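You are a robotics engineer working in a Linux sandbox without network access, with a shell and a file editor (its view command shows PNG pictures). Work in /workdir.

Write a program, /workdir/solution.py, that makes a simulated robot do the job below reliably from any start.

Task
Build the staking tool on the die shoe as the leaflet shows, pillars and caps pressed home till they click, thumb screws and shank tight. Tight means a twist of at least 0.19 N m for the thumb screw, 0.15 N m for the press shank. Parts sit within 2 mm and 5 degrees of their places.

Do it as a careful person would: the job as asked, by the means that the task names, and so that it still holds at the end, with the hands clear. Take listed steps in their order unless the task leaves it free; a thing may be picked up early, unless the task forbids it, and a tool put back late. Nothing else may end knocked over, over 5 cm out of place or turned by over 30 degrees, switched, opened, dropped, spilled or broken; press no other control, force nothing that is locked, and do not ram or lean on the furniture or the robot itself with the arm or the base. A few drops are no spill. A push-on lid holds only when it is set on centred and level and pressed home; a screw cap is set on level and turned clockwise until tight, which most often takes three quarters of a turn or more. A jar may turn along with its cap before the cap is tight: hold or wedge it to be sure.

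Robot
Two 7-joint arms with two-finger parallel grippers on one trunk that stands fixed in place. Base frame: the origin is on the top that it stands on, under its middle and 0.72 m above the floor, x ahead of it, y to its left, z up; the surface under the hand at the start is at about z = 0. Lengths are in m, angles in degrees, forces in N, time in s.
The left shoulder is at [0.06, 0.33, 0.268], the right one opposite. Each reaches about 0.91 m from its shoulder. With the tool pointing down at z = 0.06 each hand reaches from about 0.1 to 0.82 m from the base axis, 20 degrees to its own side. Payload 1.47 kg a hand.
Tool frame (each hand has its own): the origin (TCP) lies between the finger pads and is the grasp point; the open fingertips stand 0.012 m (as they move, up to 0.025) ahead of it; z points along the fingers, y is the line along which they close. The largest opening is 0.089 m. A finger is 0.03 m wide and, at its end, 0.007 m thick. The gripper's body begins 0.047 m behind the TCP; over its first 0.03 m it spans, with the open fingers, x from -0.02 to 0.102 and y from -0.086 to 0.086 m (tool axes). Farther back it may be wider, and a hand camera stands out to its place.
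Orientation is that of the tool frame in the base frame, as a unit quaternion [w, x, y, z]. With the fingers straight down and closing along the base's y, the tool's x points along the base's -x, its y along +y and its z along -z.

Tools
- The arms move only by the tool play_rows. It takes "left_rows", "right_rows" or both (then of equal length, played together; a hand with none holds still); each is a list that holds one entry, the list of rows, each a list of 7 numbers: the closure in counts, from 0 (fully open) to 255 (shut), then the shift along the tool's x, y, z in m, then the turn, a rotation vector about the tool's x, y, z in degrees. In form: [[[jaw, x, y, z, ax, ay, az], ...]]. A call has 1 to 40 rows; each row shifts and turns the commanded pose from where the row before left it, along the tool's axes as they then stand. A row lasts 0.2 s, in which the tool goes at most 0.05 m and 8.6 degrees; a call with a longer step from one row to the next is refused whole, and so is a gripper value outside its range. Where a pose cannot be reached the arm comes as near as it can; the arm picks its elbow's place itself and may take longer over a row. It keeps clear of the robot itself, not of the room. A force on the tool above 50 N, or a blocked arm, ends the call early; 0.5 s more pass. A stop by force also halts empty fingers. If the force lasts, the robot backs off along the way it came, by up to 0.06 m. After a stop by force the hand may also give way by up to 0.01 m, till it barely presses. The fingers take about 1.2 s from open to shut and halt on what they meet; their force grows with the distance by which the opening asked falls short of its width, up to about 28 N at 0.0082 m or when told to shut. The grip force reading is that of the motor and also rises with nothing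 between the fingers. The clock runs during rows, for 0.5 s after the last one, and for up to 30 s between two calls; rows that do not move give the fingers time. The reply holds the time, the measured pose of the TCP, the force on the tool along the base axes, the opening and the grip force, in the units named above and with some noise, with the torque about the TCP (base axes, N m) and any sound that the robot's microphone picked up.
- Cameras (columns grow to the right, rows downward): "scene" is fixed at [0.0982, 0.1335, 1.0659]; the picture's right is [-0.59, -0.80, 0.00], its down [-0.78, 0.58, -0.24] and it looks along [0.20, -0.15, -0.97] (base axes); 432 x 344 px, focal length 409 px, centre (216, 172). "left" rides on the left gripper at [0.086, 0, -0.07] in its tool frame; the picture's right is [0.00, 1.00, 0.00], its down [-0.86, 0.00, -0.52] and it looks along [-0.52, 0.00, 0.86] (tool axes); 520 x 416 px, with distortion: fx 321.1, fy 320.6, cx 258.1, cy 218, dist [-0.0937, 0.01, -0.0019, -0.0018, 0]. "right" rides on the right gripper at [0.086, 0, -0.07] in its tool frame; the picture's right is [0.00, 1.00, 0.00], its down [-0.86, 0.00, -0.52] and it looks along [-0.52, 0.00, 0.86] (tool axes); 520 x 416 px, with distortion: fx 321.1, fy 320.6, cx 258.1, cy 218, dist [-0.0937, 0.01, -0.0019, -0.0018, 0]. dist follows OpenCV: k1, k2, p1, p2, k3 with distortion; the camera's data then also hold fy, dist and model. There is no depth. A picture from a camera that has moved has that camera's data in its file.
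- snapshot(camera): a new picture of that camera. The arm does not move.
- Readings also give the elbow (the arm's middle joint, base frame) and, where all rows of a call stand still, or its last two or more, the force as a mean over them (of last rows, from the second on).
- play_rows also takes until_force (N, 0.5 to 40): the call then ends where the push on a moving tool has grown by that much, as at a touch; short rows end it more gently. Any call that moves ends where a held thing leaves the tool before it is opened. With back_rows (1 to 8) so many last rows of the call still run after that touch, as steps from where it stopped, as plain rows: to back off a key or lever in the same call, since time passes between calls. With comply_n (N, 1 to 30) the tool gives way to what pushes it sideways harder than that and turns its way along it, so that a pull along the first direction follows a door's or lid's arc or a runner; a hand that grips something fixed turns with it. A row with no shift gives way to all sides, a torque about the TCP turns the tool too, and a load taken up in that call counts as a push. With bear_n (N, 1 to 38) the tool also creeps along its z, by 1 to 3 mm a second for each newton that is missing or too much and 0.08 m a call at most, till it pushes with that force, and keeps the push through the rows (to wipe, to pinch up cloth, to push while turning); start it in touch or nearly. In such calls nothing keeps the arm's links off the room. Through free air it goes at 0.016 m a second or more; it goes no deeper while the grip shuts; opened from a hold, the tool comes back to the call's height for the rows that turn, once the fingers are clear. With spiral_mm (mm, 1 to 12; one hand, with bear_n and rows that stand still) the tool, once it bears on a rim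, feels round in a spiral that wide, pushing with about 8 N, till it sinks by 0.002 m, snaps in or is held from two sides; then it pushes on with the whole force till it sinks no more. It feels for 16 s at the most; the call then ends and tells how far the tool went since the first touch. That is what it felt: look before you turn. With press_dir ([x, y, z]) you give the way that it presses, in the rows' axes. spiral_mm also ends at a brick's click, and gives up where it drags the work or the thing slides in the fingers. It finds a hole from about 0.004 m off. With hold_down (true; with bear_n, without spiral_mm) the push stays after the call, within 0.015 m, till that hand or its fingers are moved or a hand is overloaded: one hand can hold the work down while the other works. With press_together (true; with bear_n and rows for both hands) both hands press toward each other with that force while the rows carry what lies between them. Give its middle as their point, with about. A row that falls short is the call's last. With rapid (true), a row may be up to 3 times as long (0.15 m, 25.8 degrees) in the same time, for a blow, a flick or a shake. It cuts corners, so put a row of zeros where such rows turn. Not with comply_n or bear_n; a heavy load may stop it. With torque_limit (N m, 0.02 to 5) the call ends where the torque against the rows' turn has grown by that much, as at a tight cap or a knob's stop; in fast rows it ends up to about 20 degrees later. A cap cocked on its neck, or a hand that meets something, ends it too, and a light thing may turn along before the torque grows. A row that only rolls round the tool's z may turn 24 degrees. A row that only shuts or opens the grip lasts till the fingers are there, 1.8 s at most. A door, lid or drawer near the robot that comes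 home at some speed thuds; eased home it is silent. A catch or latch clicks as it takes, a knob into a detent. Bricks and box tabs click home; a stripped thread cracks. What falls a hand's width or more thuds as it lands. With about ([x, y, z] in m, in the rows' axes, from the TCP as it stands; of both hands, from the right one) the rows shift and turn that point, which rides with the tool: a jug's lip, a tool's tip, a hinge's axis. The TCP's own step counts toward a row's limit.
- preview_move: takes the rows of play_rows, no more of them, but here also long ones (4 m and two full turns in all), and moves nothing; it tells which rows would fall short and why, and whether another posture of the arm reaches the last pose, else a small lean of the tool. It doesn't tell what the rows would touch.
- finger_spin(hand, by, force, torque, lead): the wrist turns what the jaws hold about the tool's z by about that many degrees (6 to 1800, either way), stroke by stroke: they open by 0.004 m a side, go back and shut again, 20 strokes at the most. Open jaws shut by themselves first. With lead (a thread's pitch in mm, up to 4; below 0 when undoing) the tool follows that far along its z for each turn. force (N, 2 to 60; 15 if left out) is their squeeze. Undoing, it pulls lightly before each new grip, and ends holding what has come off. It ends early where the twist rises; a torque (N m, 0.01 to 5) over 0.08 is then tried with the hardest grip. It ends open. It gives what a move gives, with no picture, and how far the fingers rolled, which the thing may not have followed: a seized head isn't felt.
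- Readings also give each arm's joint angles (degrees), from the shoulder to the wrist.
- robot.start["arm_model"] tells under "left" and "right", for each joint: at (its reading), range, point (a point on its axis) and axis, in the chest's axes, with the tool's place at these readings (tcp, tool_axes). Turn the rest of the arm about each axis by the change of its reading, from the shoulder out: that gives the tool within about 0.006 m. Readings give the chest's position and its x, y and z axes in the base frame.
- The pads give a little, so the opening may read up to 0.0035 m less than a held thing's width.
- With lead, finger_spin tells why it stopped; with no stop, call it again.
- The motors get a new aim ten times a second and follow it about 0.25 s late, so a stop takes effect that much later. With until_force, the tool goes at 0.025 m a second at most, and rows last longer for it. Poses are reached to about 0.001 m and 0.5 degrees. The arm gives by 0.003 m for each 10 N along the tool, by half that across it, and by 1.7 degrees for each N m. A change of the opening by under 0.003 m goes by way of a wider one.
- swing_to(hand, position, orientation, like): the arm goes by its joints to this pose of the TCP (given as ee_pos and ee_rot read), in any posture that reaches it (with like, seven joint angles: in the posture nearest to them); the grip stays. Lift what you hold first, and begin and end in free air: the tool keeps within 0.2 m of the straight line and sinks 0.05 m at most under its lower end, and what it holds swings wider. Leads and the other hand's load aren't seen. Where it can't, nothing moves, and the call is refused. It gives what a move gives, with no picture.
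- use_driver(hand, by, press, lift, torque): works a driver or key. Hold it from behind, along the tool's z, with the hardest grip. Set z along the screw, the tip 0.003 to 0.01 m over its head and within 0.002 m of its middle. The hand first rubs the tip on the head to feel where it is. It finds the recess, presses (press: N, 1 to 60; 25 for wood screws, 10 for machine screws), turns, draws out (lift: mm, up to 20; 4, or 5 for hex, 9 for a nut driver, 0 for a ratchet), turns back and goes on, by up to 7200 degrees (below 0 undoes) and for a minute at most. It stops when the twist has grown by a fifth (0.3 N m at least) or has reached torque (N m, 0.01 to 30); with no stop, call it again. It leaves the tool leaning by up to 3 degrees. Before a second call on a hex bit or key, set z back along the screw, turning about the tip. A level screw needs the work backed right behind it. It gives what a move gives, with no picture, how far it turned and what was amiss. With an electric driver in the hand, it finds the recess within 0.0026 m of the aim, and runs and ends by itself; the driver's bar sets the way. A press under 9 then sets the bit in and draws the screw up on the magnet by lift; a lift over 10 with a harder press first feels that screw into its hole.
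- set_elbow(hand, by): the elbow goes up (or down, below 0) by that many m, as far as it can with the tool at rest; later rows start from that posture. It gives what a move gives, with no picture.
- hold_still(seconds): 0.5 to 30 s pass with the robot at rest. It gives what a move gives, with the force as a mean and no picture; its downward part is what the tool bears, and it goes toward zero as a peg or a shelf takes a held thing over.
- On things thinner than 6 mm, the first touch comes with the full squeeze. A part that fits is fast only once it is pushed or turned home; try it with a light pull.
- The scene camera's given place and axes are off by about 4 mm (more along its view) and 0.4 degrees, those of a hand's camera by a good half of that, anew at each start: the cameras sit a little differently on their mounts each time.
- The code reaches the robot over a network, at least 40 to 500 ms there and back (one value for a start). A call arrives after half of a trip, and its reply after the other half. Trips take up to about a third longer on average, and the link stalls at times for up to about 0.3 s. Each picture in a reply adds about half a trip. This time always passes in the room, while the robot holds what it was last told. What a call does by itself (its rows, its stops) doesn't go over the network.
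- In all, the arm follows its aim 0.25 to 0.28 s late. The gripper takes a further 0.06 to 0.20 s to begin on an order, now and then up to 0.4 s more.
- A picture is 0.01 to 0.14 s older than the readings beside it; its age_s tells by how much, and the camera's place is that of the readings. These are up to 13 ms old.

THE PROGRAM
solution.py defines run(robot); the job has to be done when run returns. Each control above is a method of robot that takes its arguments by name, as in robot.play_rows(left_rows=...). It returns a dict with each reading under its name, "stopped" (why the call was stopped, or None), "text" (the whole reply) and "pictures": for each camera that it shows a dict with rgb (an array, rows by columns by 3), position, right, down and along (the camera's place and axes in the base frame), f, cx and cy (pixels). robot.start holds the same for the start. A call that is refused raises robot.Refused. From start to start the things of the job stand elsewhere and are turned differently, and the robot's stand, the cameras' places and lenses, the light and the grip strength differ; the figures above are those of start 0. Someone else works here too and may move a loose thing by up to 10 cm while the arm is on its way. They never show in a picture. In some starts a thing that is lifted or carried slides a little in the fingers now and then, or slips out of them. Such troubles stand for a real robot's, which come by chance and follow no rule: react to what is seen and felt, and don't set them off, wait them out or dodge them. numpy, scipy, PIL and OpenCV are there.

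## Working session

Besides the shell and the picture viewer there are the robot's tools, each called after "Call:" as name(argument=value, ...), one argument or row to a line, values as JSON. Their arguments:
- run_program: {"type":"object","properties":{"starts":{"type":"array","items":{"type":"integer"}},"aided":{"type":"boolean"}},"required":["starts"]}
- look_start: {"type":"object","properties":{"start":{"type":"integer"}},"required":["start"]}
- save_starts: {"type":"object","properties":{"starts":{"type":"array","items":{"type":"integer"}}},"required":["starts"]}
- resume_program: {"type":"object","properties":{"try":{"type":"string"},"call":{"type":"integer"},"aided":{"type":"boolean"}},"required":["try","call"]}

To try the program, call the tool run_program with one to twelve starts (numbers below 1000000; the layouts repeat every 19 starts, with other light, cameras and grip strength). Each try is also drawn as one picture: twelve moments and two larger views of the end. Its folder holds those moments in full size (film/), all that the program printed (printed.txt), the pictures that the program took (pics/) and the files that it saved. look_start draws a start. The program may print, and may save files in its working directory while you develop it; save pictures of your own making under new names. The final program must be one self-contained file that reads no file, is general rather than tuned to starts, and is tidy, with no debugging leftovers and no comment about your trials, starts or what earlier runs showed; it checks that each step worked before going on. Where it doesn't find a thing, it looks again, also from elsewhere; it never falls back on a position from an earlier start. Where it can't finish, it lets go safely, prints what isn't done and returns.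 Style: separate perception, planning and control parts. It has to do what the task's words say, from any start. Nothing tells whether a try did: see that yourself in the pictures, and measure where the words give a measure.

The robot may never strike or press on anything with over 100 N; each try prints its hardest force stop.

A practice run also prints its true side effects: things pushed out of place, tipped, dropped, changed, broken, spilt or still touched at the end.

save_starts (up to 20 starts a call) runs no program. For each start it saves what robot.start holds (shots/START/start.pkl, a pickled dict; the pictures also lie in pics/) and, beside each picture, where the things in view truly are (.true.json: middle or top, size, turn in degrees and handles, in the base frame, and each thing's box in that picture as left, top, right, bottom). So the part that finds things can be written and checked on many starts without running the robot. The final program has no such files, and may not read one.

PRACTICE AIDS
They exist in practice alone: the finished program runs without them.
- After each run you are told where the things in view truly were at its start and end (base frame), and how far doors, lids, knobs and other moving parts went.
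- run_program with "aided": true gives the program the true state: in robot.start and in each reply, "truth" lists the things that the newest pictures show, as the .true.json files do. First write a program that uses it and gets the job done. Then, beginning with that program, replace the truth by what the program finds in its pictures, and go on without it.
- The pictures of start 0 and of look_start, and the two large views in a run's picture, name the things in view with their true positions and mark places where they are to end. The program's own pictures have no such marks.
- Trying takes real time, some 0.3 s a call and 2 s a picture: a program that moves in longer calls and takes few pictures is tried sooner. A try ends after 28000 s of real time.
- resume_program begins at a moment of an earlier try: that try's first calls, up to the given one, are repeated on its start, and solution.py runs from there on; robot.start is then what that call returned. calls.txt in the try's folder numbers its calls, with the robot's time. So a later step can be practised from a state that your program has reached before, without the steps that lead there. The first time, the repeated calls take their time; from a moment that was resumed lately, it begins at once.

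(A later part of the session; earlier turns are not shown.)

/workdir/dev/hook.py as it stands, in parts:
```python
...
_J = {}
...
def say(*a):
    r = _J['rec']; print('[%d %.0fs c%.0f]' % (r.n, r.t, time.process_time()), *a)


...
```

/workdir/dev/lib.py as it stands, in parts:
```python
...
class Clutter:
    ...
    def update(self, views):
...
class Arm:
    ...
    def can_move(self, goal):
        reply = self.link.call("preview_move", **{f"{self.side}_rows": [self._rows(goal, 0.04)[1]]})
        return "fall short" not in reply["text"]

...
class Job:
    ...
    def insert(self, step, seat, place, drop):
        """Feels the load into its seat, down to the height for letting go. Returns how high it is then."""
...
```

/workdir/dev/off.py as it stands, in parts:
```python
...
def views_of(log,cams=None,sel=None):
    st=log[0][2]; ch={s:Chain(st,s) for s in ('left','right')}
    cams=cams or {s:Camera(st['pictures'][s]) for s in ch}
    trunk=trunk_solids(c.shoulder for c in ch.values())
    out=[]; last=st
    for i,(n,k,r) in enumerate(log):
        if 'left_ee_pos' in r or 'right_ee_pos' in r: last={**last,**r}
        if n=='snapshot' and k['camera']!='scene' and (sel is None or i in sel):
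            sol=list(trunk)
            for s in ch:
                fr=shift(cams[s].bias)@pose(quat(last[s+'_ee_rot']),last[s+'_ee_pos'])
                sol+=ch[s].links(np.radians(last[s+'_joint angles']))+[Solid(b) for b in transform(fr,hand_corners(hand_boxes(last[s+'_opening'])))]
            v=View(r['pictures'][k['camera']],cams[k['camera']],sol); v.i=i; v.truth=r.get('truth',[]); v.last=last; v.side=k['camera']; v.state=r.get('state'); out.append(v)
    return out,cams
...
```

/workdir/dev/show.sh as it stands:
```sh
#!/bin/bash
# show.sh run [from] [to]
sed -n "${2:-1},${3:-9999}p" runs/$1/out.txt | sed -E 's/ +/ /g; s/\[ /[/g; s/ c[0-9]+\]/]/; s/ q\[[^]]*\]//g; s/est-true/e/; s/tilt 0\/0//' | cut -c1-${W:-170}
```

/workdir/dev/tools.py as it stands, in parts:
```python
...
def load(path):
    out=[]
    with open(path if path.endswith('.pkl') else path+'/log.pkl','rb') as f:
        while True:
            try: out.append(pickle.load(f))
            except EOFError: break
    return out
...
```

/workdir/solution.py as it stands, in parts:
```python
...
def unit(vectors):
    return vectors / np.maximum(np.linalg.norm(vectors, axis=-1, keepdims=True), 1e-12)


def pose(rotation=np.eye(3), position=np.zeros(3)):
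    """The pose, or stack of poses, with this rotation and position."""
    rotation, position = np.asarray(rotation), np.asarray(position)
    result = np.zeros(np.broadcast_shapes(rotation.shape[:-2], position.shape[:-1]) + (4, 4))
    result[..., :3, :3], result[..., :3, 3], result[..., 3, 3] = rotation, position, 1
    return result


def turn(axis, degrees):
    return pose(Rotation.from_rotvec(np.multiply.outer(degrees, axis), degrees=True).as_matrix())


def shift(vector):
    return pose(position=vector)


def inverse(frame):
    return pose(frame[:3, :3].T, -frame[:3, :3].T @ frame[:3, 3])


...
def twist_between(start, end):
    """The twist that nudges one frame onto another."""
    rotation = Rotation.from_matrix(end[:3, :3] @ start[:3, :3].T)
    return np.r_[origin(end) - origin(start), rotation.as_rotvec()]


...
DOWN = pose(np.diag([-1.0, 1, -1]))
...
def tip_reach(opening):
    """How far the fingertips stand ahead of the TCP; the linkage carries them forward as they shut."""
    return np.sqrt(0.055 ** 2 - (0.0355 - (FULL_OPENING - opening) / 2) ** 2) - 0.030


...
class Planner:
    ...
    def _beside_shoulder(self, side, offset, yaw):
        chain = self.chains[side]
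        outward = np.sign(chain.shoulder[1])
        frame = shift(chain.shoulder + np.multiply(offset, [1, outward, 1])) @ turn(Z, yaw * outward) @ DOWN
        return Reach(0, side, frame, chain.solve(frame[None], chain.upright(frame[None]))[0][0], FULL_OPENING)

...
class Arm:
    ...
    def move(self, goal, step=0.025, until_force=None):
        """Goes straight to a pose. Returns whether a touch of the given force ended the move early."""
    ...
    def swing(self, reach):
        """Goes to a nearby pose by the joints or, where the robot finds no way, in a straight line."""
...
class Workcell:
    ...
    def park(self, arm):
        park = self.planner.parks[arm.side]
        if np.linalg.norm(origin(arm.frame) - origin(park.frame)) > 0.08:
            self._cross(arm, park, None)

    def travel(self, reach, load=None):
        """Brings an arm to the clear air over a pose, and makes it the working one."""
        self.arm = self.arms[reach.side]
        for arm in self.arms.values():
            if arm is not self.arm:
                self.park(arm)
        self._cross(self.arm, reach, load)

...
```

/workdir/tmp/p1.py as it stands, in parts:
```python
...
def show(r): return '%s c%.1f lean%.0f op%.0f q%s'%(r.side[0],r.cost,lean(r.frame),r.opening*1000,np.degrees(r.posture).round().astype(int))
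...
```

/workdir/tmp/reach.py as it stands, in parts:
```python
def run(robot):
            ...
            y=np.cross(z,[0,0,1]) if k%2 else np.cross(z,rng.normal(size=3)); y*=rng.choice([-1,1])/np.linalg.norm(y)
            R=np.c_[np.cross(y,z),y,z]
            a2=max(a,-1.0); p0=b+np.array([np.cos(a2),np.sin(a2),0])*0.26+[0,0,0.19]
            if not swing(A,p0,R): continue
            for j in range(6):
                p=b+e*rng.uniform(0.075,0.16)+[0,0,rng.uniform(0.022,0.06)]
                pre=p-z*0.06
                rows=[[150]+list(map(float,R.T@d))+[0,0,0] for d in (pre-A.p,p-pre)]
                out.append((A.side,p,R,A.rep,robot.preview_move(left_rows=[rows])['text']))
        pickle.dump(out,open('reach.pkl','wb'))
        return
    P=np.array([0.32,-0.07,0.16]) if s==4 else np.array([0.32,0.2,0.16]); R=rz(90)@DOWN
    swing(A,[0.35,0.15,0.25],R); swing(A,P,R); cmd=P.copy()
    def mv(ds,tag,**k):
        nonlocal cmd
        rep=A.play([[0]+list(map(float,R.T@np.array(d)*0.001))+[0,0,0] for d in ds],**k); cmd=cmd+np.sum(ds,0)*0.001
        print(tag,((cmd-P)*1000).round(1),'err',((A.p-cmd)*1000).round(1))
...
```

Call:
run_program(
  starts=[6,12,17,14,15,16,18,3],
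  aided=true,
)

```text
start 6: the program ran to its end; ended at 2362 s after 1081 calls; force stops 0; side effects: none; picture: runs/023_start6/film.png
truly, at the start (base frame, m): anvil block middle [0.348, -0.227, 0.008], turned 61.0 degrees; punch plate middle [0.4, -0.365, 0.006], turned -172.0 degrees; backing plate middle [0.136, -0.187, 0.008], turned -147.0 degrees; dowel pin middle [0.455, 0.162, 0.015], turned 127.0 degrees; stop post middle [0.469, -0.137, 0.029], turned 159.0 degrees; die spring middle [0.505, -0.261, 0.024], turned 21.0 degrees; staking punch middle [0.412, 0.335, 0.004], turned -25.0 degrees; dowel pin middle [0.452, 0.3, 0.015], turned 83.0 degrees; stop post middle [0.169, 0.178, 0.029], turned -114.0 degrees; die spring middle [0.423, -0.265, 0.024], turned -34.0 degrees; staking punch middle [0.372, -0.077, 0.004], turned 165.0 degrees; guide pillar middle [0.423, 0.285, 0.05], turned -90.0 degrees; thumb screw middle [0.234, 0.083, 0.02], turned -122.0 degrees; pillar cap middle [0.144, -0.074, 0.008], turned 166.0 degrees; guide pillar middle [0.423, 0.235, 0.05], turned -90.0 degrees; thumb screw middle [0.31, -0.154, 0.02], turned 117.0 degrees
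truly, at the end (base frame, m): anvil block middle [0.318, -0.049, 0.028], turned 90.0 degrees; punch plate middle [0.318, -0.051, 0.074], turned -90.0 degrees; backing plate middle [0.136, -0.187, 0.008], turned -147.0 degrees; die spring middle [0.319, 0.022, 0.044], turned 109.0 degrees; dowel pin middle [0.318, -0.027, 0.019], turned -5.0 degrees; stop post middle [0.318, -0.003, 0.033], turned -140.0 degrees; staking punch middle [0.369, -0.119, 0.004], turned 172.0 degrees; guide pillar middle [0.318, 0.022, 0.05], turned -132.0 degrees; thumb screw middle [0.234, 0.083, 0.02], turned -122.0 degrees; pillar cap middle [0.144, -0.074, 0.008], turned 166.0 degrees; pillar cap middle [0.466, -0.067, 0.008], turned -12.0 degrees; press shank middle [0.475, 0.075, 0.028], turned 165.0 degrees; narrow yellow plug middle [0.288, -0.765, 0.004], turned 0.0 degrees; wide yellow plug middle [0.333, -0.767, 0.005], turned 0.0 degrees; circuit board middle [0.405, 0.93, 0.027], turned -90.0 degrees; wireless mouse base middle [0.283, 0.529, 0.008], turned -86.0 degrees
left 10 troubles 2

start 12: the program ran to its end; ended at 1107 s after 508 calls; force stops 0; side effects: none; picture: runs/023_start12/film.png
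truly, at the start (base frame, m): anvil block middle [0.098, 0.085, 0.008], turned 97.0 degrees; punch plate middle [0.429, -0.302, 0.006], turned 82.0 degrees; backing plate middle [0.286, -0.31, 0.008], turned -180.0 degrees; dowel pin middle [0.402, 0.15, 0.015], turned 170.0 degrees; stop post middle [0.363, 0.138, 0.029], turned 159.0 degrees; die spring middle [0.395, -0.157, 0.024], turned 154.0 degrees; staking punch middle [0.152, 0.182, 0.004], turned 103.0 degrees; dowel pin middle [0.409, 0.302, 0.015], turned 53.0 degrees; stop post middle [0.393, 0.09, 0.029], turned 53.0 degrees; die spring middle [0.306, -0.097, 0.024], turned -136.0 degrees; staking punch middle [0.153, 0.324, 0.004], turned 158.0 degrees; guide pillar middle [0.373, 0.435, 0.05], turned -90.0 degrees; thumb screw middle [0.205, 0.047, 0.02], turned 156.0 degrees; pillar cap middle [0.387, -0.075, 0.008], turned -29.0 degrees; guide pillar middle [0.373, 0.385, 0.05], turned -90.0 degrees; thumb screw middle [0.215, 0.181, 0.02], turned 62.0 degrees
truly, at the end (base frame, m): anvil block middle [0.268, 0.101, 0.028], turned 90.0 degrees; punch plate middle [0.268, 0.1, 0.074], turned 90.0 degrees; die spring middle [0.268, 0.173, 0.044], turned -151.0 degrees; die spring middle [0.268, 0.028, 0.044], turned -89.0 degrees; staking punch middle [0.153, 0.324, 0.004], turned 158.0 degrees; guide pillar middle [0.268, 0.172, 0.05], turned -134.0 degrees; thumb screw middle [0.205, 0.047, 0.02], turned 156.0 degrees; pillar cap middle [0.387, -0.075, 0.008], turned -29.0 degrees; guide pillar middle [0.268, 0.028, 0.05], turned -157.0 degrees; thumb screw middle [0.215, 0.181, 0.02], turned 62.0 degrees; pillar cap middle [0.233, -0.098, 0.008], turned -97.0 degrees; press shank middle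 [0.48, 0.37, 0.028], turned -12.0 degrees; right click button middle [0.248, 0.539, 0.009], turned -93.0 degrees; left click button middle [0.323, 0.539, 0.009], turned -87.0 degrees; wide yellow plug middle [0.284, -0.616, 0.005], turned 0.0 degrees; narrow yellow plug middle [0.239, -0.615, 0.004], turned 0.0 degrees
left 10 troubles 3

start 17: the program ran to its end; ended at 600 s after 210 calls; force stops 0; side effects: none; picture: runs/023_start17/film.png
truly, at the start (base frame, m): anvil block middle [0.273, -0.113, 0.008], turned 104.0 degrees; punch plate middle [0.416, 0.038, 0.006], turned -105.0 degrees; backing plate middle [0.218, -0.269, 0.008], turned 142.0 degrees; dowel pin middle [0.444, 0.284, 0.015], turned -40.0 degrees; stop post middle [0.327, 0.102, 0.029], turned -116.0 degrees; die spring middle [0.391, 0.164, 0.024], turned 67.0 degrees; staking punch middle [0.184, 0.284, 0.004], turned -13.0 degrees; stop post middle [0.318, 0.442, 0.034], turned -138.0 degrees; die spring middle [0.131, -0.187, 0.024], turned -108.0 degrees; staking punch middle [0.362, 0.214, 0.004], turned 68.0 degrees; guide pillar middle [0.373, 0.485, 0.05], turned -90.0 degrees; thumb screw middle [0.501, 0.461, 0.02], turned 73.0 degrees; pillar cap middle [0.437, -0.179, 0.008], turned 164.0 degrees; guide pillar middle [0.373, 0.435, 0.05], turned -90.0 degrees; thumb screw middle [0.158, 0.072, 0.02], turned -108.0 degrees; pillar cap middle [0.082, 0.007, 0.008], turned -27.0 degrees
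truly, at the end (base frame, m): anvil block middle [0.273, -0.113, 0.008], turned 104.0 degrees; punch plate middle [0.416, 0.038, 0.006], turned -105.0 degrees; backing plate middle [0.218, -0.269, 0.008], turned 142.0 degrees; dowel pin middle [0.268, 0.127, 0.019], turned -120.0 degrees; stop post middle [0.327, 0.102, 0.029], turned -116.0 degrees; die spring middle [0.391, 0.164, 0.024], turned 67.0 degrees; staking punch middle [0.184, 0.284, 0.004], turned -13.0 degrees; dowel pin middle [0.136, 0.264, 0.015], turned -11.0 degrees; stop post middle [0.318, 0.442, 0.034], turned -138.0 degrees; die spring middle [0.131, -0.187, 0.024], turned -108.0 degrees; staking punch middle [0.362, 0.214, 0.004], turned 68.0 degrees; thumb screw middle [0.501, 0.461, 0.02], turned 73.0 degrees; pillar cap middle [0.437, -0.179, 0.008], turned 164.0 degrees; guide pillar middle [0.373, 0.435, 0.05], turned -90.0 degrees; thumb screw middle [0.158, 0.072, 0.02], turned -108.0 degrees; pillar cap middle [0.082, 0.007, 0.008], turned -27.0 degrees
left 20 troubles 4

start 14: the program ran to its end; ended at 106 s after 5 calls; force stops 0; side effects: none; picture: runs/023_start14/film.png
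truly, at the start (base frame, m): anvil block middle [0.452, 0.125, 0.008], turned 52.0 degrees; punch plate middle [0.472, -0.137, 0.006], turned 74.0 degrees; backing plate middle [0.453, 0.016, 0.008], turned -142.0 degrees; dowel pin middle [0.255, 0.478, 0.015], turned 113.0 degrees; stop post middle [0.376, 0.213, 0.029], turned -105.0 degrees; die spring middle [0.355, 0.043, 0.024], turned -98.0 degrees; staking punch middle [0.24, 0.286, 0.004], turned -9.0 degrees; dowel pin middle [0.497, 0.214, 0.015], turned -140.0 degrees; stop post middle [0.377, 0.274, 0.029], turned 142.0 degrees; staking punch middle [0.513, 0.473, 0.004], turned -112.0 degrees; guide pillar middle [0.423, 0.535, 0.05], turned -90.0 degrees; thumb screw middle [0.2, 0.284, 0.02], turned -21.0 degrees; pillar cap middle [0.14, 0.015, 0.008], turned 165.0 degrees; guide pillar middle [0.423, 0.485, 0.05], turned -90.0 degrees; thumb screw middle [0.462, 0.529, 0.02], turned 30.0 degrees; pillar cap middle [0.209, -0.1, 0.008], turned 15.0 degrees
truly, at the end (base frame, m): anvil block middle [0.452, 0.125, 0.008], turned 52.0 degrees; punch plate middle [0.472, -0.137, 0.006], turned 74.0 degrees; backing plate middle [0.453, 0.016, 0.008], turned -142.0 degrees; dowel pin middle [0.255, 0.478, 0.015], turned 113.0 degrees; stop post middle [0.376, 0.213, 0.029], turned -105.0 degrees; die spring middle [0.355, 0.043, 0.024], turned -98.0 degrees; staking punch middle [0.24, 0.286, 0.004], turned -9.0 degrees; dowel pin middle [0.497, 0.214, 0.015], turned -140.0 degrees; stop post middle [0.377, 0.274, 0.029], turned 142.0 degrees; staking punch middle [0.513, 0.473, 0.004], turned -112.0 degrees; guide pillar middle [0.423, 0.535, 0.05], turned -90.0 degrees; thumb screw middle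 [0.2, 0.284, 0.02], turned -21.0 degrees; pillar cap middle [0.14, 0.015, 0.008], turned 165.0 degrees; guide pillar middle [0.423, 0.485, 0.05], turned -90.0 degrees; thumb screw middle [0.462, 0.529, 0.02], turned 30.0 degrees; pillar cap middle [0.209, -0.1, 0.008], turned 15.0 degrees
left 21 troubles 0

start 15: the program ran to its end; ended at 1926 s after 885 calls; force stops 0; side effects: none; picture: runs/023_start15/film.png
truly, at the start (base frame, m): anvil block middle [0.296, -0.126, 0.008], turned 148.0 degrees; punch plate middle [0.465, -0.209, 0.006], turned -83.0 degrees; backing plate middle [0.441, 0.043, 0.008], turned 150.0 degrees; dowel pin middle [0.265, 0.158, 0.015], turned 48.0 degrees; stop post middle [0.479, 0.169, 0.029], turned 9.0 degrees; die spring middle [0.352, -0.23, 0.024], turned 75.0 degrees; staking punch middle [0.536, 0.29, 0.004], turned 34.0 degrees; dowel pin middle [0.247, 0.229, 0.015], turned 149.0 degrees; stop post middle [0.179, 0.272, 0.029], turned -98.0 degrees; die spring middle [0.384, -0.087, 0.024], turned -134.0 degrees; staking punch middle [0.549, 0.399, 0.004], turned -131.0 degrees; guide pillar middle [0.423, 0.385, 0.05], turned -90.0 degrees; thumb screw middle [0.418, 0.154, 0.02], turned -43.0 degrees; guide pillar middle [0.423, 0.335, 0.05], turned -90.0 degrees; thumb screw middle [0.475, 0.208, 0.02], turned 66.0 degrees; pillar cap middle [0.305, -0.194, 0.008], turned 111.0 degrees
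truly, at the end (base frame, m): anvil block middle [0.318, 0.049, 0.028], turned 90.0 degrees; punch plate middle [0.318, 0.05, 0.074], turned -90.0 degrees; backing plate middle [0.318, 0.051, 0.088], turned 90.0 degrees; die spring middle [0.318, 0.122, 0.044], turned 149.0 degrees; die spring middle [0.319, -0.022, 0.044], turned -90.0 degrees; thumb screw middle [0.318, 0.017, 0.094], turned -88.0 degrees; pillar cap middle [0.318, -0.022, 0.094], turned 137.0 degrees; thumb screw middle [0.318, 0.083, 0.094], turned 29.0 degrees; pillar cap middle [0.318, 0.122, 0.094], turned 86.0 degrees; press shank middle [0.318, 0.051, 0.117], turned -24.0 degrees; narrow yellow plug middle [0.289, -0.665, 0.004], turned 0.0 degrees; wide yellow plug middle [0.334, -0.666, 0.005], turned 0.0 degrees; wireless mouse base middle [0.283, 0.629, 0.008], turned -86.0 degrees; palm cover middle [0.458, 0.581, 0.01], turned -95.0 degrees; right click button middle [0.298, 0.489, 0.009], turned -93.0 degrees; leaflet middle [0.627, 0.83, 0.133], turned -90.0 degrees
left 0 troubles 1

start 16: the program ran to its end; ended at 1933 s after 816 calls; force stops 0; side effects: none; picture: runs/023_start16/film.png
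truly, at the start (base frame, m): anvil block middle [0.195, -0.276, 0.008], turned -84.0 degrees; punch plate middle [0.394, -0.309, 0.006], turned 37.0 degrees; backing plate middle [0.143, -0.522, 0.008], turned 120.0 degrees; dowel pin middle [0.477, 0.05, 0.015], turned 44.0 degrees; stop post middle [0.505, 0.256, 0.029], turned 48.0 degrees; die spring middle [0.224, -0.108, 0.024], turned 80.0 degrees; staking punch middle [0.401, -0.142, 0.004], turned -128.0 degrees; dowel pin middle [0.203, -0.01, 0.015], turned 34.0 degrees; stop post middle [0.24, 0.255, 0.029], turned -90.0 degrees; die spring middle [0.446, -0.503, 0.024], turned -108.0 degrees; staking punch middle [0.457, 0.113, 0.004], turned 8.0 degrees; guide pillar middle [0.423, 0.185, 0.05], turned -90.0 degrees; thumb screw middle [0.564, 0.133, 0.02], turned -144.0 degrees; pillar cap middle [0.229, -0.516, 0.008], turned -173.0 degrees; guide pillar middle [0.423, 0.135, 0.05], turned -90.0 degrees; thumb screw middle [0.254, -0.235, 0.02], turned 62.0 degrees
truly, at the end (base frame, m): anvil block middle [0.318, -0.15, 0.028], turned -90.0 degrees; punch plate middle [0.318, -0.151, 0.074], turned 90.0 degrees; backing plate middle [0.318, -0.151, 0.088], turned -90.0 degrees; die spring middle [0.318, -0.223, 0.044], turned 54.0 degrees; die spring middle [0.319, -0.078, 0.044], turned 7.0 degrees; staking punch middle [0.318, -0.144, 0.066], turned -88.0 degrees; guide pillar middle [0.318, -0.078, 0.05], turned -130.0 degrees; thumb screw middle [0.318, -0.118, 0.094], turned 151.0 degrees; guide pillar middle [0.318, -0.222, 0.05], turned -111.0 degrees; thumb screw middle [0.318, -0.184, 0.094], turned 25.0 degrees; pillar cap middle [0.318, -0.222, 0.094], turned -16.0 degrees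; press shank middle [0.318, -0.151, 0.117], turned 136.0 degrees; narrow yellow plug middle [0.288, -0.865, 0.004], turned 0.0 degrees; wide yellow plug middle [0.333, -0.867, 0.005], turned 0.0 degrees
left 0 troubles 2

start 18: the program ran to its end; ended at 2446 s after 1069 calls; force stops 0; side effects: none; picture: runs/023_start18/film.png
truly, at the start (base frame, m): anvil block middle [0.136, -0.144, 0.008], turned 129.0 degrees; punch plate middle [0.242, -0.142, 0.006], turned -80.0 degrees; backing plate middle [0.314, 0.036, 0.008], turned 78.0 degrees; dowel pin middle [0.354, 0.445, 0.015], turned -70.0 degrees; stop post middle [0.395, 0.073, 0.029], turned 48.0 degrees; die spring middle [0.466, -0.262, 0.024], turned 109.0 degrees; staking punch middle [0.333, 0.531, 0.004], turned -54.0 degrees; dowel pin middle [0.416, 0.468, 0.015], turned -149.0 degrees; stop post middle [0.385, 0.196, 0.029], turned 61.0 degrees; die spring middle [0.3, -0.329, 0.024], turned -136.0 degrees; staking punch middle [0.223, 0.223, 0.004], turned -51.0 degrees; guide pillar middle [0.323, 0.435, 0.05], turned -90.0 degrees; thumb screw middle [0.306, 0.223, 0.02], turned -130.0 degrees; pillar cap middle [0.118, 0.102, 0.008], turned 30.0 degrees; guide pillar middle [0.323, 0.385, 0.05], turned -90.0 degrees; thumb screw middle [0.341, 0.16, 0.02], turned 51.0 degrees
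truly, at the end (base frame, m): anvil block middle [0.218, 0.1, 0.028], turned 90.0 degrees; punch plate middle [0.218, 0.1, 0.074], turned -90.0 degrees; backing plate middle [0.314, 0.036, 0.008], turned 78.0 degrees; stop post middle [0.218, 0.053, 0.033], turned 45.0 degrees; staking punch middle [0.218, 0.093, 0.066], turned 76.0 degrees; dowel pin middle [0.218, 0.077, 0.019], turned 135.0 degrees; stop post middle [0.218, 0.147, 0.033], turned 87.0 degrees; die spring middle [0.219, 0.028, 0.044], turned -139.0 degrees; staking punch middle [0.223, 0.223, 0.004], turned -51.0 degrees; guide pillar middle [0.218, 0.172, 0.05], turned -163.0 degrees; thumb screw middle [0.306, 0.223, 0.02], turned -130.0 degrees; pillar cap middle [0.118, 0.102, 0.008], turned 30.0 degrees; guide pillar middle [0.218, 0.028, 0.05], turned -162.0 degrees; thumb screw middle [0.341, 0.16, 0.02], turned 51.0 degrees; pillar cap middle [0.311, -0.091, 0.008], turned 74.0 degrees; press shank middle [0.223, 0.475, 0.028], turned 124.0 degrees
left 10 troubles 18

start 3: the program ran to its end; ended at 2329 s after 986 calls; force stops 0; side effects: none; picture: runs/023_start3/film.png
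truly, at the start (base frame, m): anvil block middle [0.346, 0.173, 0.008], turned -40.0 degrees; punch plate middle [0.409, -0.177, 0.006], turned -91.0 degrees; backing plate middle [0.096, 0.083, 0.008], turned -35.0 degrees; stop post middle [0.143, 0.164, 0.029], turned 161.0 degrees; die spring middle [0.369, -0.016, 0.024], turned -161.0 degrees; staking punch middle [0.396, 0.479, 0.004], turned 91.0 degrees; dowel pin middle [0.381, 0.451, 0.015], turned -106.0 degrees; stop post middle [0.391, 0.385, 0.029], turned -49.0 degrees; die spring middle [0.259, -0.219, 0.024], turned -144.0 degrees; staking punch middle [0.471, 0.519, 0.004], turned -120.0 degrees; guide pillar middle [0.323, 0.485, 0.05], turned -90.0 degrees; thumb screw middle [0.387, 0.344, 0.02], turned -87.0 degrees; pillar cap middle [0.36, -0.306, 0.008], turned 16.0 degrees; guide pillar middle [0.323, 0.435, 0.05], turned -90.0 degrees; thumb screw middle [0.065, 0.166, 0.02], turned 155.0 degrees; pillar cap middle [0.307, -0.031, 0.008], turned -150.0 degrees
truly, at the end (base frame, m): anvil block middle [0.217, 0.15, 0.028], turned -90.0 degrees; punch plate middle [0.218, 0.15, 0.074], turned -90.0 degrees; backing plate middle [0.218, 0.15, 0.088], turned -90.0 degrees; die spring middle [0.218, 0.223, 0.044], turned 95.0 degrees; thumb screw middle [0.218, 0.183, 0.094], turned -113.0 degrees; pillar cap middle [0.218, 0.222, 0.094], turned 149.0 degrees; thumb screw middle [0.218, 0.117, 0.094], turned 133.0 degrees; pillar cap middle [0.218, 0.078, 0.094], turned -108.0 degrees; press shank middle [0.218, 0.15, 0.117], turned 103.0 degrees; palm cover middle [0.358, 0.681, 0.01], turned -95.0 degrees; left click button middle [0.273, 0.589, 0.009], turned -87.0 degrees; leaflet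 middle [0.527, 0.93, 0.133], turned -90.0 degrees; wide yellow plug middle [0.233, -0.567, 0.005], turned 0.0 degrees; narrow yellow plug middle [0.188, -0.565, 0.004], turned 0.0 degrees
left 0 troubles 6
```

```bash
cd /workdir; echo == 14; cat runs/023_start14/out.txt | cut -c1-220; echo == 17; W=200 dev/show.sh 023_start17 7 | cut -c1-200; echo == 12; tail -n 22 runs/023_start12/out.txt | sed -E 's/ +/ /g' | cut -c1-200
```

```text
== 14
No view from there: there is no clear way
No view from there: there is no clear way
No view from there: there is no clear way
No view from there: there is no clear way
No view from there: there is no clear way
No view from there: there is no clear way
No view from there: there is no clear way
No view from there: there is no clear way
No view from there: there is no clear way
No view from there: there is no clear way
No view from there: there is no clear way
No view from there: there is no clear way
No view from there: there is no clear way
No view from there: there is no clear way
No view from there: there is no clear way
No view from there: there is no clear way
No view from there: there is no clear way
No view from there: there is no clear way
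No view from there: there is no clear way
No view from there: there is no clear way
No view from there: there is no clear way
No view from there: there is no clear way
No view from there: there is no clear way
No view from there: there is no clear way
No view from there: there is no clear way
No view from there: there is no clear way
No view from there: there is no clear way
No view from there: there is no clear way
No view from there: there is no clear way
No view from there: there is no clear way
No view from there: there is no clear way
No view from there: there is no clear way
No view from there: there is no clear way
No view from there: there is no clear way
No view from there: there is no clear way
No view from there: there is no clear way
No view from there: there is no clear way
No view from there: there is no clear way
No view from there: there is no clear way
No view from there: there is no clear way
No view from there: there is no clear way
No view from there: there is no clear way
No view from there: there is no clear way
No view from there: there is no clear way
No view from there: there is no clear way
No view from there: there is no clear way
No view from there: there is no clear way
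No view from there: there is no clear way
No view from there: there is no clear way
No view from there: there is no clear way
No view from there: there is no clear way
No view from there: there is no clear way
No view from there: there is no clear way
No view from there: there is no clear way
No view from there: there is no clear way
No view from there: there is no clear way
No view from there: there is no clear way
No view from there: there is no clear way
No view from there: there is no clear way
No view from there: there is no clear way
Stopped: the die shoe and the leaflet aren't both in sight. Not done: fit the dowel pin, fit the dowel pin, fit the anvil block, fit the stop post, fit the stop post, fit the guide pillar, fit the guide pillar, fit the d
The right arm stays where it is: there is no clear way
[5 106s c121] end; rss MB 172
== 17
[98 225s] settle pin m0.84 q0.78 d[0. -0. 0.1] r0.8 e [-0.3 0.7 0.1] tilt 1/0
[98 225s] relocate pin[136 265 15] t0 moved 0.1 e [-0.3 0.8 0. ] 
[99 233s] transfer cost 4.7 grip c2.9 tip[7.4 7.2] drop8.0 | r c1.0 lean30 op22 | r c0.7 lean30 op22
[105 252s] REFUSED swing_to it found no way there; nothing moved [139.8 262. 138.9] [72.3 24.5 2. 104.4 38.5 48.2 82.2] from [23.2 -3.3 2.9 137.1 33.9 47.9 8.8]
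Trouble with the dowel pin: the robot refused: it found no way there; nothing moved
[117 270s] settle pin m0.78 q0.78 d[-0. 0. -0.1] r0.6 e [-0.6 -0. -0.1] tilt 1/0
[117 270s] relocate pin[443 284 15] t0 moved 0.2 e [-0.6 -0. 0. ] 
[117 270s] transfer cost 1.7 grip c0.4 tip[0. 3.8] drop5.0 | l c0.0 lean0 op22 | l c1.3 lean0 op22
[122 281s] track pin q0.78 d[-0.4 -0.6 0. ] r0.0 e [-1. -0.6 0. ] 
[124 285s] pick opening 8.0 of 8.0
[129 291s] track pin q0.26 d[0.2 0.1 0.4] r1.2 e [-0.6 0.2 -0. ] tilt 1/1
[131 295s] push touched False short by 0.0 F[-1.3 0.9 0.5]
[132 296s] push touched False short by 0.0 F[-1.4 0.9 0.3]
[132 296s] insert height 5.0
[135 298s] settle pin m0.02 q0.17 d[0. 0. -0.1] r0.0 e [-0.7 0.1 -0.1] 
[149 329s] press force 10 ok True height 0.5
Done: fit the dowel pin
[151 333s] REFUSED swing_to it found no way there; nothing moved [185.6 235.9 125.2] [72.3 24.9 0.6 102.9 18.8 50.4 91.1] from [61. 13.4 4.7 118.8 -1.4 47.8 6.5]
No view from there: the robot refused: it found no way there; nothing moved
[161 348s] settle pin m0.86 q0.80 d[-0. 0. -0.] r0.8 e [-0.3 0.8 -0. ] tilt 1/0
[161 348s] relocate pin[136 265 15] t0 moved 0.0 e [-0.3 0.7 0. ] 
[162 362s] transfer cost 5.8 grip c2.9 tip[6.4 5. ] drop8.0 | r c2.0 lean30 op22 | r c0.7 lean30 op22
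[168 376s] REFUSED swing_to it found no way there; nothing moved [138.8 259.6 138.9] [75.7 18.6 3.1 115.9 41.7 29.2 103.1] from [24.7 -5.9 5.3 141.9 45.3 37.4 16.1]
Trouble with the dowel pin: the robot refused: it found no way there; nothing moved
[178 391s] settle pin m0.81 q0.77 d[0.1 -0.1 0.2] r1.1 e [-0.3 0.6 0.2] tilt 1/0
[178 391s] relocate pin[136 265 15] t0 moved 0.1 e [-0.3 0.7 0. ] 
[179 402s] transfer cost 7.0 grip c2.9 tip[6.4 5. ] drop8.0 | r c3.2 lean30 op22 | r c0.7 lean30 op22
[185 422s] REFUSED swing_to it found no way there; nothing moved [141.5 263.3 163.9] [70.8 29.9 1.5 90.2 32.1 66.3 70.3] from [21.4 -1.6 3.1 130.3 25.3 58.5 4.2]
Trouble with the dowel pin: the robot refused: it found no way there; nothing moved
[195 438s] settle pin m0.82 q0.77 d[-0.1 0.1 -0.2] r0.8 e [-0.4 1. -0.2] tilt 1/0
[195 438s] relocate pin[136 265 15] t0 moved 0.3 e [-0.3 0.9 0. ] 
[196 451s] transfer cost 9.7 grip c2.9 tip[6.4 5. ] drop8.0 | r c5.8 lean30 op22 | r c0.7 lean30 op22
[198 474s] transfer cost 7.2 grip c2.9 tip[-6.5 -0.8] drop0.0 | l c4.1 lean30 op22 | l c0.2 lean30 op22
[199 491s] transfer cost 10.4 grip c3.6 tip[-4.7 4.2] drop10.0 | r c5.5 lean60 op22 | r c1.1 lean30 op22
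[199 491s] shove l c2.7 lean40 op0 stroke [-19.4 -72.4 0. ]
Trouble with the dowel pin: the pose is out of reach
No view from there: there is no clear way
No view from there: there is no clear way
No view from there: there is no clear way
No view from there: there is no clear way
No view from there: there is no clear way
No view from there: there is no clear way
No view from there: there is no clear way
No view from there: there is no clear way
No view from there: there is no clear way
No view from there: there is no clear way
No view from there: there is no clear way
No view from there: there is no clear way
No view from there: there is no clear way
No view from there: there is no clear way
No view from there: there is no clear way
No view from there: there is no clear way
No view from there: there is no clear way
No view from there: there is no clear way
No view from there: there is no clear way
No view from there: there is no clear way
No view from there: there is no clear way
No view from there: there is no clear way
No view from there: there is no clear way
No view from there: there is no clear way
No view from there: there is no clear way
No view from there: there is no clear way
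No view from there: there is no clear way
No view from there: there is no clear way
No view from there: there is no clear way
No view from there: there is no clear way
No view from there: there is no clear way
No view from there: there is no clear way
No view from there: there is no clear way
No view from there: there is no clear way
No view from there: there is no clear way
No view from there: there is no clear way
No view from there: there is no clear way
No view from there: there is no clear way
No view from there: there is no clear way
No view from there: there is no clear way
No view from there: there is no clear way
No view from there: there is no clear way
No view from there: there is no clear way
No view from there: there is no clear way
No view from there: there is no clear way
No view from there: there is no clear way
No view from there: there is no clear way
No view from there: there is no clear way
No view from there: there is no clear way
No view from there: there is no clear way
No view from there: there is no clear way
No view from there: there is no clear way
No view from there: there is no clear way
No view from there: there is no clear way
No view from there: there is no clear way
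No view from there: there is no clear way
No view from there: there is no clear way
No view from there: there is no clear way
No view from there: there is no clear way
No view from there: there is no clear way
No view from there: there is no clear way
No view from there: there is no clear way
No view from there: there is no clear way
No view from there: there is no clear way
No view from there: there is no clear way
No view from there: there is no clear way
No view from there: there is no clear way
No view from there: there is no clear way
No view from there: there is no clear way
No view from there: there is no clear way
No view from there: there is no clear way
No view from there: there is no clear way
[204 538s] take_stock 0 views: 
No view from there: there is no clear way
No view from there: there is no clear way
No view from there: there is no clear way
No view from there: there is no clear way
No view from there: there is no clear way
No view from there: there is no clear way
No view from there: there is no clear way
No view from there: there is no clear way
No view from there: there is no clear way
No view from there: there is no clear way
No view from there: there is no clear way
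No view from there: there is no clear way
No view from there: there is no clear way
No view from there: there is no clear way
No view from there: there is no clear way
No view from there: there is no clear way
No view from there: there is no clear way
No view from there: there is no clear way
No view from there: there is no clear way
No view from there: there is no clear way
No view from there: there is no clear way
No view from there: there is no clear way
No view from there: there is no clear way
No view from there: there is no clear way
No view from there: there is no clear way
No view from there: there is no clear way
No view from there: there is no clear way
No view from there: there is no clear way
No view from there: there is no clear way
No view from there: there is no clear way
No view from there: there is no clear way
No view from there: there is no clear way
No view from there: there is no clear way
No view from there: there is no clear way
No view from there: there is no clear way
No view from there: there is no clear way
No view from there: there is no clear way
No view from there: there is no clear way
No view from there: there is no clear way
No view from there: there is no clear way
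No view from there: there is no clear way
No view from there: there is no clear way
No view from there: there is no clear way
No view from there: there is no clear way
No view from there: there is no clear way
No view from there: there is no clear way
No view from there: there is no clear way
No view from there: there is no clear way
No view from there: there is no clear way
No view from there: there is no clear way
No view from there: there is no clear way
No view from there: there is no clear way
No view from there: there is no clear way
No view from there: there is no clear way
No view from there: there is no clear way
No view from there: there is no clear way
No view from there: there is no clear way
No view from there: there is no clear way
No view from there: there is no clear way
No view from there: there is no clear way
No view from there: there is no clear way
No view from there: there is no clear way
No view from there: there is no clear way
No view from there: there is no clear way
No view from there: there is no clear way
No view from there: there is no clear way
No view from there: there is no clear way
No view from there: there is no clear way
No view from there: there is no clear way
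No view from there: there is no clear way
No view from there: there is no clear way
No view from there: there is no clear way
[205 569s] take_stock 0 views: 
No view from there: there is no clear way
No view from there: there is no clear way
No view from there: there is no clear way
No view from there: there is no clear way
No view from there: there is no clear way
No view from there: there is no clear way
No view from there: there is no clear way
No view from there: there is no clear way
No view from there: there is no clear way
No view from there: there is no clear way
No view from there: there is no clear way
No view from there: there is no clear way
No view from there: there is no clear way
No view from there: there is no clear way
No view from there: there is no clear way
No view from there: there is no clear way
No view from there: there is no clear way
No view from there: there is no clear way
No view from there: there is no clear way
No view from there: there is no clear way
No view from there: there is no clear way
No view from there: there is no clear way
No view from there: there is no clear way
No view from there: there is no clear way
No view from there: there is no clear way
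No view from there: there is no clear way
No view from there: there is no clear way
No view from there: there is no clear way
No view from there: there is no clear way
No view from there: there is no clear way
No view from there: there is no clear way
No view from there: there is no clear way
No view from there: there is no clear way
No view from there: there is no clear way
No view from there: there is no clear way
No view from there: there is no clear way
No view from there: there is no clear way
No view from there: there is no clear way
No view from there: there is no clear way
No view from there: there is no clear way
No view from there: there is no clear way
No view from there: there is no clear way
No view from there: there is no clear way
No view from there: there is no clear way
No view from there: there is no clear way
No view from there: there is no clear way
No view from there: there is no clear way
No view from there: there is no clear way
No view from there: there is no clear way
No view from there: there is no clear way
No view from there: there is no clear way
No view from there: there is no clear way
No view from there: there is no clear way
No view from there: there is no clear way
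No view from there: there is no clear way
No view from there: there is no clear way
No view from there: there is no clear way
No view from there: there is no clear way
No view from there: there is no clear way
No view from there: there is no clear way
No view from there: there is no clear way
No view from there: there is no clear way
No view from there: there is no clear way
No view from there: there is no clear way
No view from there: there is no clear way
No view from there: there is no clear way
No view from there: there is no clear way
No view from there: there is no clear way
No view from there: there is no clear way
No view from there: there is no clear way
No view from there: there is no clear way
No view from there: there is no clear way
[206 600s] take_stock 0 views: 
Stopped: no dowel pin is to be found. Not done: fit the dowel pin, fit the anvil block, fit the stop post, fit the stop post, fit the guide pillar, fit the guide pillar, fit the die spring, fit the di
The left arm stays where it is: there is no clear way
[206 600s] end; rss MB 507
== 12
No view from there: there is no clear way
No view from there: there is no clear way
No view from there: there is no clear way
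No view from there: there is no clear way
No view from there: there is no clear way
No view from there: there is no clear way
No view from there: there is no clear way
No view from there: there is no clear way
No view from there: there is no clear way
No view from there: there is no clear way
No view from there: there is no clear way
No view from there: there is no clear way
No view from there: there is no clear way
No view from there: there is no clear way
No view from there: there is no clear way
No view from there: there is no clear way
No view from there: there is no clear way
No view from there: there is no clear way
[507 1106s c865] take_stock 0 views: 
Stopped: no staking punch is to be found. Not done: fit the staking punch, fit the backing plate, fit the thumb screw, fit the thumb screw, fasten the thumb screw, fasten the thumb screw, fit the pres
The left arm stays where it is: there is no clear way
[507 1106s c867] end; rss MB 459
```

```bash
cd /workdir && cat > dev/show.sh <<'E'
#!/bin/bash
# show.sh run [from] [to]
uniq -c runs/$1/out.txt | sed -E 's/^ *1 //' | sed -n "${2:-1},${3:-9999}p" | sed -E 's/ +/ /g; s/\[ /[/g; s/ c[0-9]+\]/]/; s/est-true/e/; s/tilt 0\/0//' | if [ -z "$Q" ]; then sed -E 's/ q\[[^]]*\]//g'; else cat; fi | cut -c1-${W:-170}
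E
cat > tmp/c6.py <<'E'
import sys,glob; sys.path.insert(0,'dev')
from off import *
for run in sys.argv[1:]:
    with open(f'runs/{run}/log.pkl','rb') as f:
        i=0; last={}
        while True:
            try: n,k,r=pickle.load(f)
            except EOFError: break
            last.update(r)
            if n=='preview_move' and 'fall short' in r['text']:
                s='left' if 'left_rows' in k else 'right'
                print(run,i,s,np.array(last[s+'_ee_pos'])*1000,last[s+'_joint angles'],len(k[s+'_rows'][0]),'|',r['text'][:330].replace('\n',' '))
            i+=1
E
python tmp/c6.py 023_start17 023_start12 023_start18 023_start3 | head -20;  Q=1 W=220 dev/show.sh 023_start12 | tail -n 24 | head -18; python - <<'E'
import pickle
s=pickle.load(open('/workdir/shots/14/start.pkl','rb')); print({k:v for k,v in s.items() if 'ee_pos' in k or 'joint' in k})
for i in range(19):
    s=pickle.load(open(f'/workdir/shots/{i}/start.pkl','rb')); print(i,s['left_ee_pos'],s['right_ee_pos'])
E
```

```text
023_start17 106 right [405.7 -79.1 149.5] [23.2, -3.3, 2.9, 137.1, 33.9, 47.9, 8.8] 11 | right hand would fall short: row 11 (row 11: the arm would meet the other arm; short by 0.039 m and 3.0 degrees; no clear posture reaches the last pose from here; it does with the tool turned by [-4.0, 28.0, 11.0] degrees about the base axes)
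023_start17 152 right [267.9 125.7 122. ] [61.0, 13.4, 4.7, 118.8, -1.4, 47.8, 6.5] 16 | right hand would fall short: row 16 (row 16: the arm would meet the other arm; short by 0.006 m and 4.0 degrees; no clear posture reaches the last pose from here; it does with the tool turned by [13.0, -7.0, -4.0] degrees about the base axes)
023_start17 169 right [408.6 -56.6 153.4] [24.7, -5.9, 5.3, 141.9, 45.3, 37.4, 16.1] 11 | right hand would fall short: row 11 (row 11: the arm would meet the other arm; short by 0.029 m and 3.0 degrees; no clear posture reaches the last pose from here; it does with the tool turned by [13.0, 8.0, 0.0] degrees about the base axes)
023_start17 186 right [407.4 -92.4 166.5] [21.4, -1.6, 3.1, 130.3, 25.3, 58.5, 4.2] 12 | right hand would fall short: row 11, 12 (row 11: the arm would meet the other arm; short by 0.011 m and 1.0 degrees; no clear posture reaches the last pose from here; it does with the tool turned by [7.0, 29.0, 0.0] degrees about the base axes)
023_start17 203 left [150.1 283.1 183.6] [29.0, -36.1, 0.1, 157.8, -0.6, 98.3, -91.0] 4 | left hand would fall short: row 3, 4 (row 3: the arm would meet the robot's body; short by 0.04 m and 0.0 degrees; another posture of the arm reaches the last pose)
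023_start12 491 right [429.4 -88.5 187.9] [22.3, 1.5, 4.1, 121.9, 16.2, 63.6, 5.2] 12 | right hand would fall short: row 11, 12 (row 11: the arm would meet the other arm; short by 0.027 m and 1.0 degrees; no clear posture reaches the last pose from here)
023_start12 504 left [157.8 365.1 232.9] [-6.8, -39.8, -0.6, 151.6, -5.0, 107.6, -96.6] 6 | left hand would fall short: row 4, 5, 6 (row 4: the arm would meet the robot's body; short by 0.014 m and 0.0 degrees; another posture of the arm reaches the last pose)
023_start3 106 right [399.5 -68.4 192.8] [24.1, -10.6, 2.8, 138.8, 36.8, 48.6, 17.0] 11 | right hand would fall short: row 11 (row 11: the arm would meet the other arm; short by 0.036 m and 3.0 degrees; no clear posture reaches the last pose from here; it does with the tool turned by [3.0, 28.0, 11.0] degrees about the base axes)
023_start3 168 right [401.6 -98.7 192.5] [22.0, -4.2, 1.9, 128.4, 22.8, 64.0, 4.1] 11 | right hand would fall short: row 11 (row 11: the arm would meet the other arm; short by 0.037 m and 2.0 degrees; no clear posture reaches the last pose from here; it does with the tool turned by [5.0, 30.0, 0.0] degrees about the base axes)
023_start3 430 right [218.6 218.1 176.2] [69.3, 13.0, 3.7, 114.2, 4.8, 38.8, 159.1] 13 | right hand would fall short: row 11, 12, 13 (row 11: the arm would meet the other arm; short by 0.001 m and 3.0 degrees; no clear posture reaches the last pose from here; it does with the tool turned by [14.0, -4.0, 0.0] degrees about the base axes)
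023_start3 431 right [218.6 218.1 176.2] [69.3, 13.0, 3.7, 114.2, 4.8, 38.8, 159.1] 8 | right hand would fall short: row 7, 8 (row 7: the arm would meet the other arm; short by 0.002 m and 6.0 degrees; no clear posture reaches the last pose from here; it does with the tool turned by [-11.0, 11.0, 0.0] degrees about the base axes)
023_start3 576 right [ 33. 118. 149.] [89.2, 1.9, 4.3, 128.6, -0.5, 49.6, -56.0] 7 | right hand would fall short: row 5, 6, 7 (row 5: the arm would meet the robot's body; short by 0.01 m and 6.0 degrees; no clear posture reaches the last pose from here; it does with the tool turned by [-5.0, 14.0, 0.0] degrees about the base axes)
023_start3 577 right [ 33. 118. 149.] [89.2, 1.9, 4.3, 128.6, -0.5, 49.6, -56.0] 16 | right hand would fall short: row 13, 14, 15, 16 (row 13: the arm would meet the robot's body; short by 0.002 m and 6.0 degrees; no clear posture reaches the last pose from here; it does with the tool turned by [-14.0, -4.0, 0.0] degrees about the base axes)
023_start3 578 right [ 33. 118. 149.] [89.2, 1.9, 4.3, 128.6, -0.5, 49.6, -56.0] 7 | right hand would fall short: row 7 (row 7: the arm would meet the robot's body; short by 0.008 m and 4.0 degrees; no clear posture reaches the last pose from here; it does with the tool turned by [-5.0, 14.0, 0.0] degrees about the base axes)
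023_start3 822 right [218.4 151.9 164.7] [67.3, 10.9, 4.8, 114.3, -1.2, 54.8, -32.5] 13 | right hand would fall short: row 2, 3, 4, 5, 6, 7, 8, 9, 10, 11, 12, 13 (row 2: the arm would meet the other arm; short by 0.0 m and 6.0 degrees; another posture of the arm reaches the last pose)
023_start3 962 right [ 485.1 -110.4  235. ] [3.8, 1.7, 23.9, 114.0, -1.1, 64.5, -31.8] 11 | right hand would fall short: row 11 (row 11: the arm would meet the other arm; short by 0.007 m and 0.0 degrees; no clear posture reaches the last pose from here; it does with the tool turned by [4.0, 14.0, 0.0] degrees about the base axes)
023_start3 964 right [394.7  80.6 188.9] [39.4, 13.5, 11.4, 107.0, -0.4, 59.6, -1.7] 6 | right hand would fall short: row 6 (row 6: the arm would meet the other arm; short by 0.007 m and 0.0 degrees; no clear posture reaches the last pose from here; it does with the tool turned by [11.0, 11.0, 0.0] degrees about the base axes)
[483 938s] transfer NONE
[484 948s] transfer NONE
[484 948s] transfer NONE
[484 948s] shove r c3.1 lean25 op0 q[73 50 2 78 26 62 59] stroke [19.4 72.4 0. ]
[490 969s] REFUSED swing_to it found no way there; nothing moved [153.7 287. 188.4] [71.9 38.7 1.3 70.4 23.4 79.5 66.9] from [22.3 1.5 4.1 121.9 16.2 63.6 5.2]
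Trouble with the staking punch: the robot refused: it found no way there; nothing moved
[499 986s] settle punch m0.93 q0.58 d[-0.1 0.3 -0.3] r1.3 e [-0.3 -0.1 -0.1] tilt 87/86
[499 986s] relocate punch[153 324 4] t86 moved 0.1 e [-0.1 -0.4 0.1] tilt 86/86
[499 986s] transfer NONE
[499 986s] transfer NONE
[500 1002s] transfer NONE
[500 1002s] shove l c4.1 lean40 op0 q[-9 -6 0 168 -7 58 -93] stroke [-0. -75. 0.]
Trouble with the staking punch: the pose is out of reach
 5 No view from there: there is no clear way
Trouble with the staking punch: no camera gets a view of it
 72 No view from there: there is no clear way
[505 1044s] take_stock 0 views: 
 72 No view from there: there is no clear way
{'left_ee_pos': [0.3644, 0.5269, 0.3498], 'left_joint angles': [-55.5, -23.6, 17.8, 118.7, 7.1, 83.9, 140.1], 'right_ee_pos': [0.5242, 0.0016, 0.2674], 'right_joint angles': [17.0, 19.9, 22.8, 86.4, -7.9, 75.3, -139.4]}
0 [0.3625, 0.1485, 0.3443] [0.4159, -0.2027, 0.2522]
1 [0.4214, 0.4826, 0.2939] [0.4565, 0.0772, 0.2688]
2 [0.347, 0.181, 0.3493] [0.445, -0.1264, 0.2833]
3 [0.4191, 0.4987, 0.3006] [0.4627, 0.0142, 0.3123]
4 [0.4043, 0.4972, 0.2704] [0.5052, 0.0372, 0.2954]
5 [0.3961, 0.4305, 0.3424] [0.388, 0.0527, 0.3002]
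6 [0.4316, 0.1671, 0.2489] [0.3925, -0.2454, 0.3394]
7 [0.3785, 0.2665, 0.2909] [0.3878, -0.0545, 0.2899]
8 [0.4601, 0.0512, 0.2201] [0.4614, -0.3949, 0.2438]
9 [0.4542, 0.0885, 0.2404] [0.3798, -0.2639, 0.331]
10 [0.4061, 0.2224, 0.2966] [0.3805, -0.093, 0.3119]
11 [0.4358, 0.1559, 0.2534] [0.3536, -0.1684, 0.3207]
12 [0.4904, 0.324, 0.2773] [0.3804, -0.0925, 0.3445]
13 [0.447, 0.1203, 0.2789] [0.423, -0.1879, 0.2636]
14 [0.3644, 0.5269, 0.3498] [0.5242, 0.0016, 0.2674]
15 [0.413, 0.2089, 0.2916] [0.3866, -0.0637, 0.3311]
16 [0.3666, 0.1379, 0.3344] [0.3406, -0.1932, 0.3473]
17 [0.4086, 0.4429, 0.3016] [0.3891, 0.0451, 0.3443]
18 [0.3554, 0.2963, 0.3237] [0.3815, -0.0877, 0.3461]
```

```bash
cd /workdir && cat > tmp/x_probe.py <<'E'
def _long(arm, goals, jaw=255):
    frames = [arm._aim] + list(goals)
    steps = [twist_between(np.eye(4), inverse(a) @ b) for a, b in zip(frames, frames[1:])]
    rows = [[jaw, *c[:3].tolist(), *np.degrees(c[3:]).tolist()] for c in steps]
    return _J['rec']._r.preview_move(**{arm.side + '_rows': [rows]})['text']


def experiment(job):
    cell, P = job.cell, job.planner
    out = []
    for side, other in (('right', 'left'), ('left', 'right')):
        cell.park(cell.arms[other]); cell.park(cell.arms[side])
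        arm = cell.arms[side]; sg = 1 if side == 'right' else -1
        cell.travel(P.readies[side]._replace(opening=0)); arm.move(P.readies[side].frame)
        arm.swing(P._beside_shoulder(side, (0.36, -0.25, 0.05), 0))
        base = cell.arms[other].chain.shoulder * [1, 1, 0]
        say('posture', other, np.degrees(cell.arms[other].posture), side, np.degrees(arm.posture))
        for az in range(-135, 31, 15):
            u = np.array([np.cos(np.radians(az)), sg * np.sin(np.radians(az)), 0])
            for h in (0.03, 0.1, 0.16, 0.2, 0.235, 0.27, 0.305, 0.34, 0.38, 0.42, 0.48, 0.56) if side == 'right' else (0.1, 0.27, 0.38):
                z = unit(-u - 0.6 * Z); y = unit(np.cross(Z, z)); x = np.cross(y, z)
                if x[2] > 0: x, y = -x, -y
                R = np.column_stack([x, y, z])
                goals = [pose(R, base + r * u + h * Z - tip_reach(0) * z) for r in np.arange(0.2, 0.019, -0.02)]
                try: text = _long(arm, goals)
                except Exception as e: text = 'EXC %s' % e
                out.append(('tip', side, az, h, np.array(goals), text, cell.arms[other].posture, arm.posture))
        rng = np.random.default_rng(1)
        for own in (False, True) if side == 'right' else ():
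            if own: arm.swing(P._beside_shoulder(side, (0.36, 0, 0.05), 0))
            centre = arm.chain.shoulder * [1, 1, 0] if own else base
            for n in range(450):
                az = np.radians(rng.uniform(-20, 90) if own else rng.uniform(-100, 20)); u = np.array([np.cos(az), np.sin(az), 0])
                lean = rng.uniform(0, 55); la = az + rng.normal() * 0.8
                R = turn(np.array([-np.sin(la), np.cos(la), 0]), lean) @ turn(Z, np.degrees(az) * own + (0 if own else 70) + rng.uniform(-150, 150)) @ DOWN
                h = rng.choice([0.03, 0.03, 0.14]); jaw = int(rng.choice([255, 190]))
                goals = [shift(centre + r * u + h * Z) @ R for r in np.arange(0.26, 0.039, -0.02)]
                try: text = _long(arm, goals, jaw)
                except Exception as e: text = 'EXC %s' % e
                out.append(('own' if own else 'cross', side, jaw, h, np.array(goals), text, cell.arms[other].posture, arm.posture))
        pickle.dump(out, open('probe.pkl', 'wb'))
E
python dev/build.py solution_probe.py dev/hook.py tmp/x_probe.py; cp solution.py tmp/solution_023.py; mv solution_probe.py solution.py; cat dev/build.py
```

```text
import sys,glob
src=sorted(glob.glob('/workdir/dev/src/*.py'))
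out=sys.argv[1] if len(sys.argv)>1 else '/workdir/dev/lib.py'
text=''.join(open(f).read() for f in src).rstrip()+'\n'
for extra in sys.argv[2:]: text+='\n\n'+open(extra).read()
open(out,'w').write(text)
```

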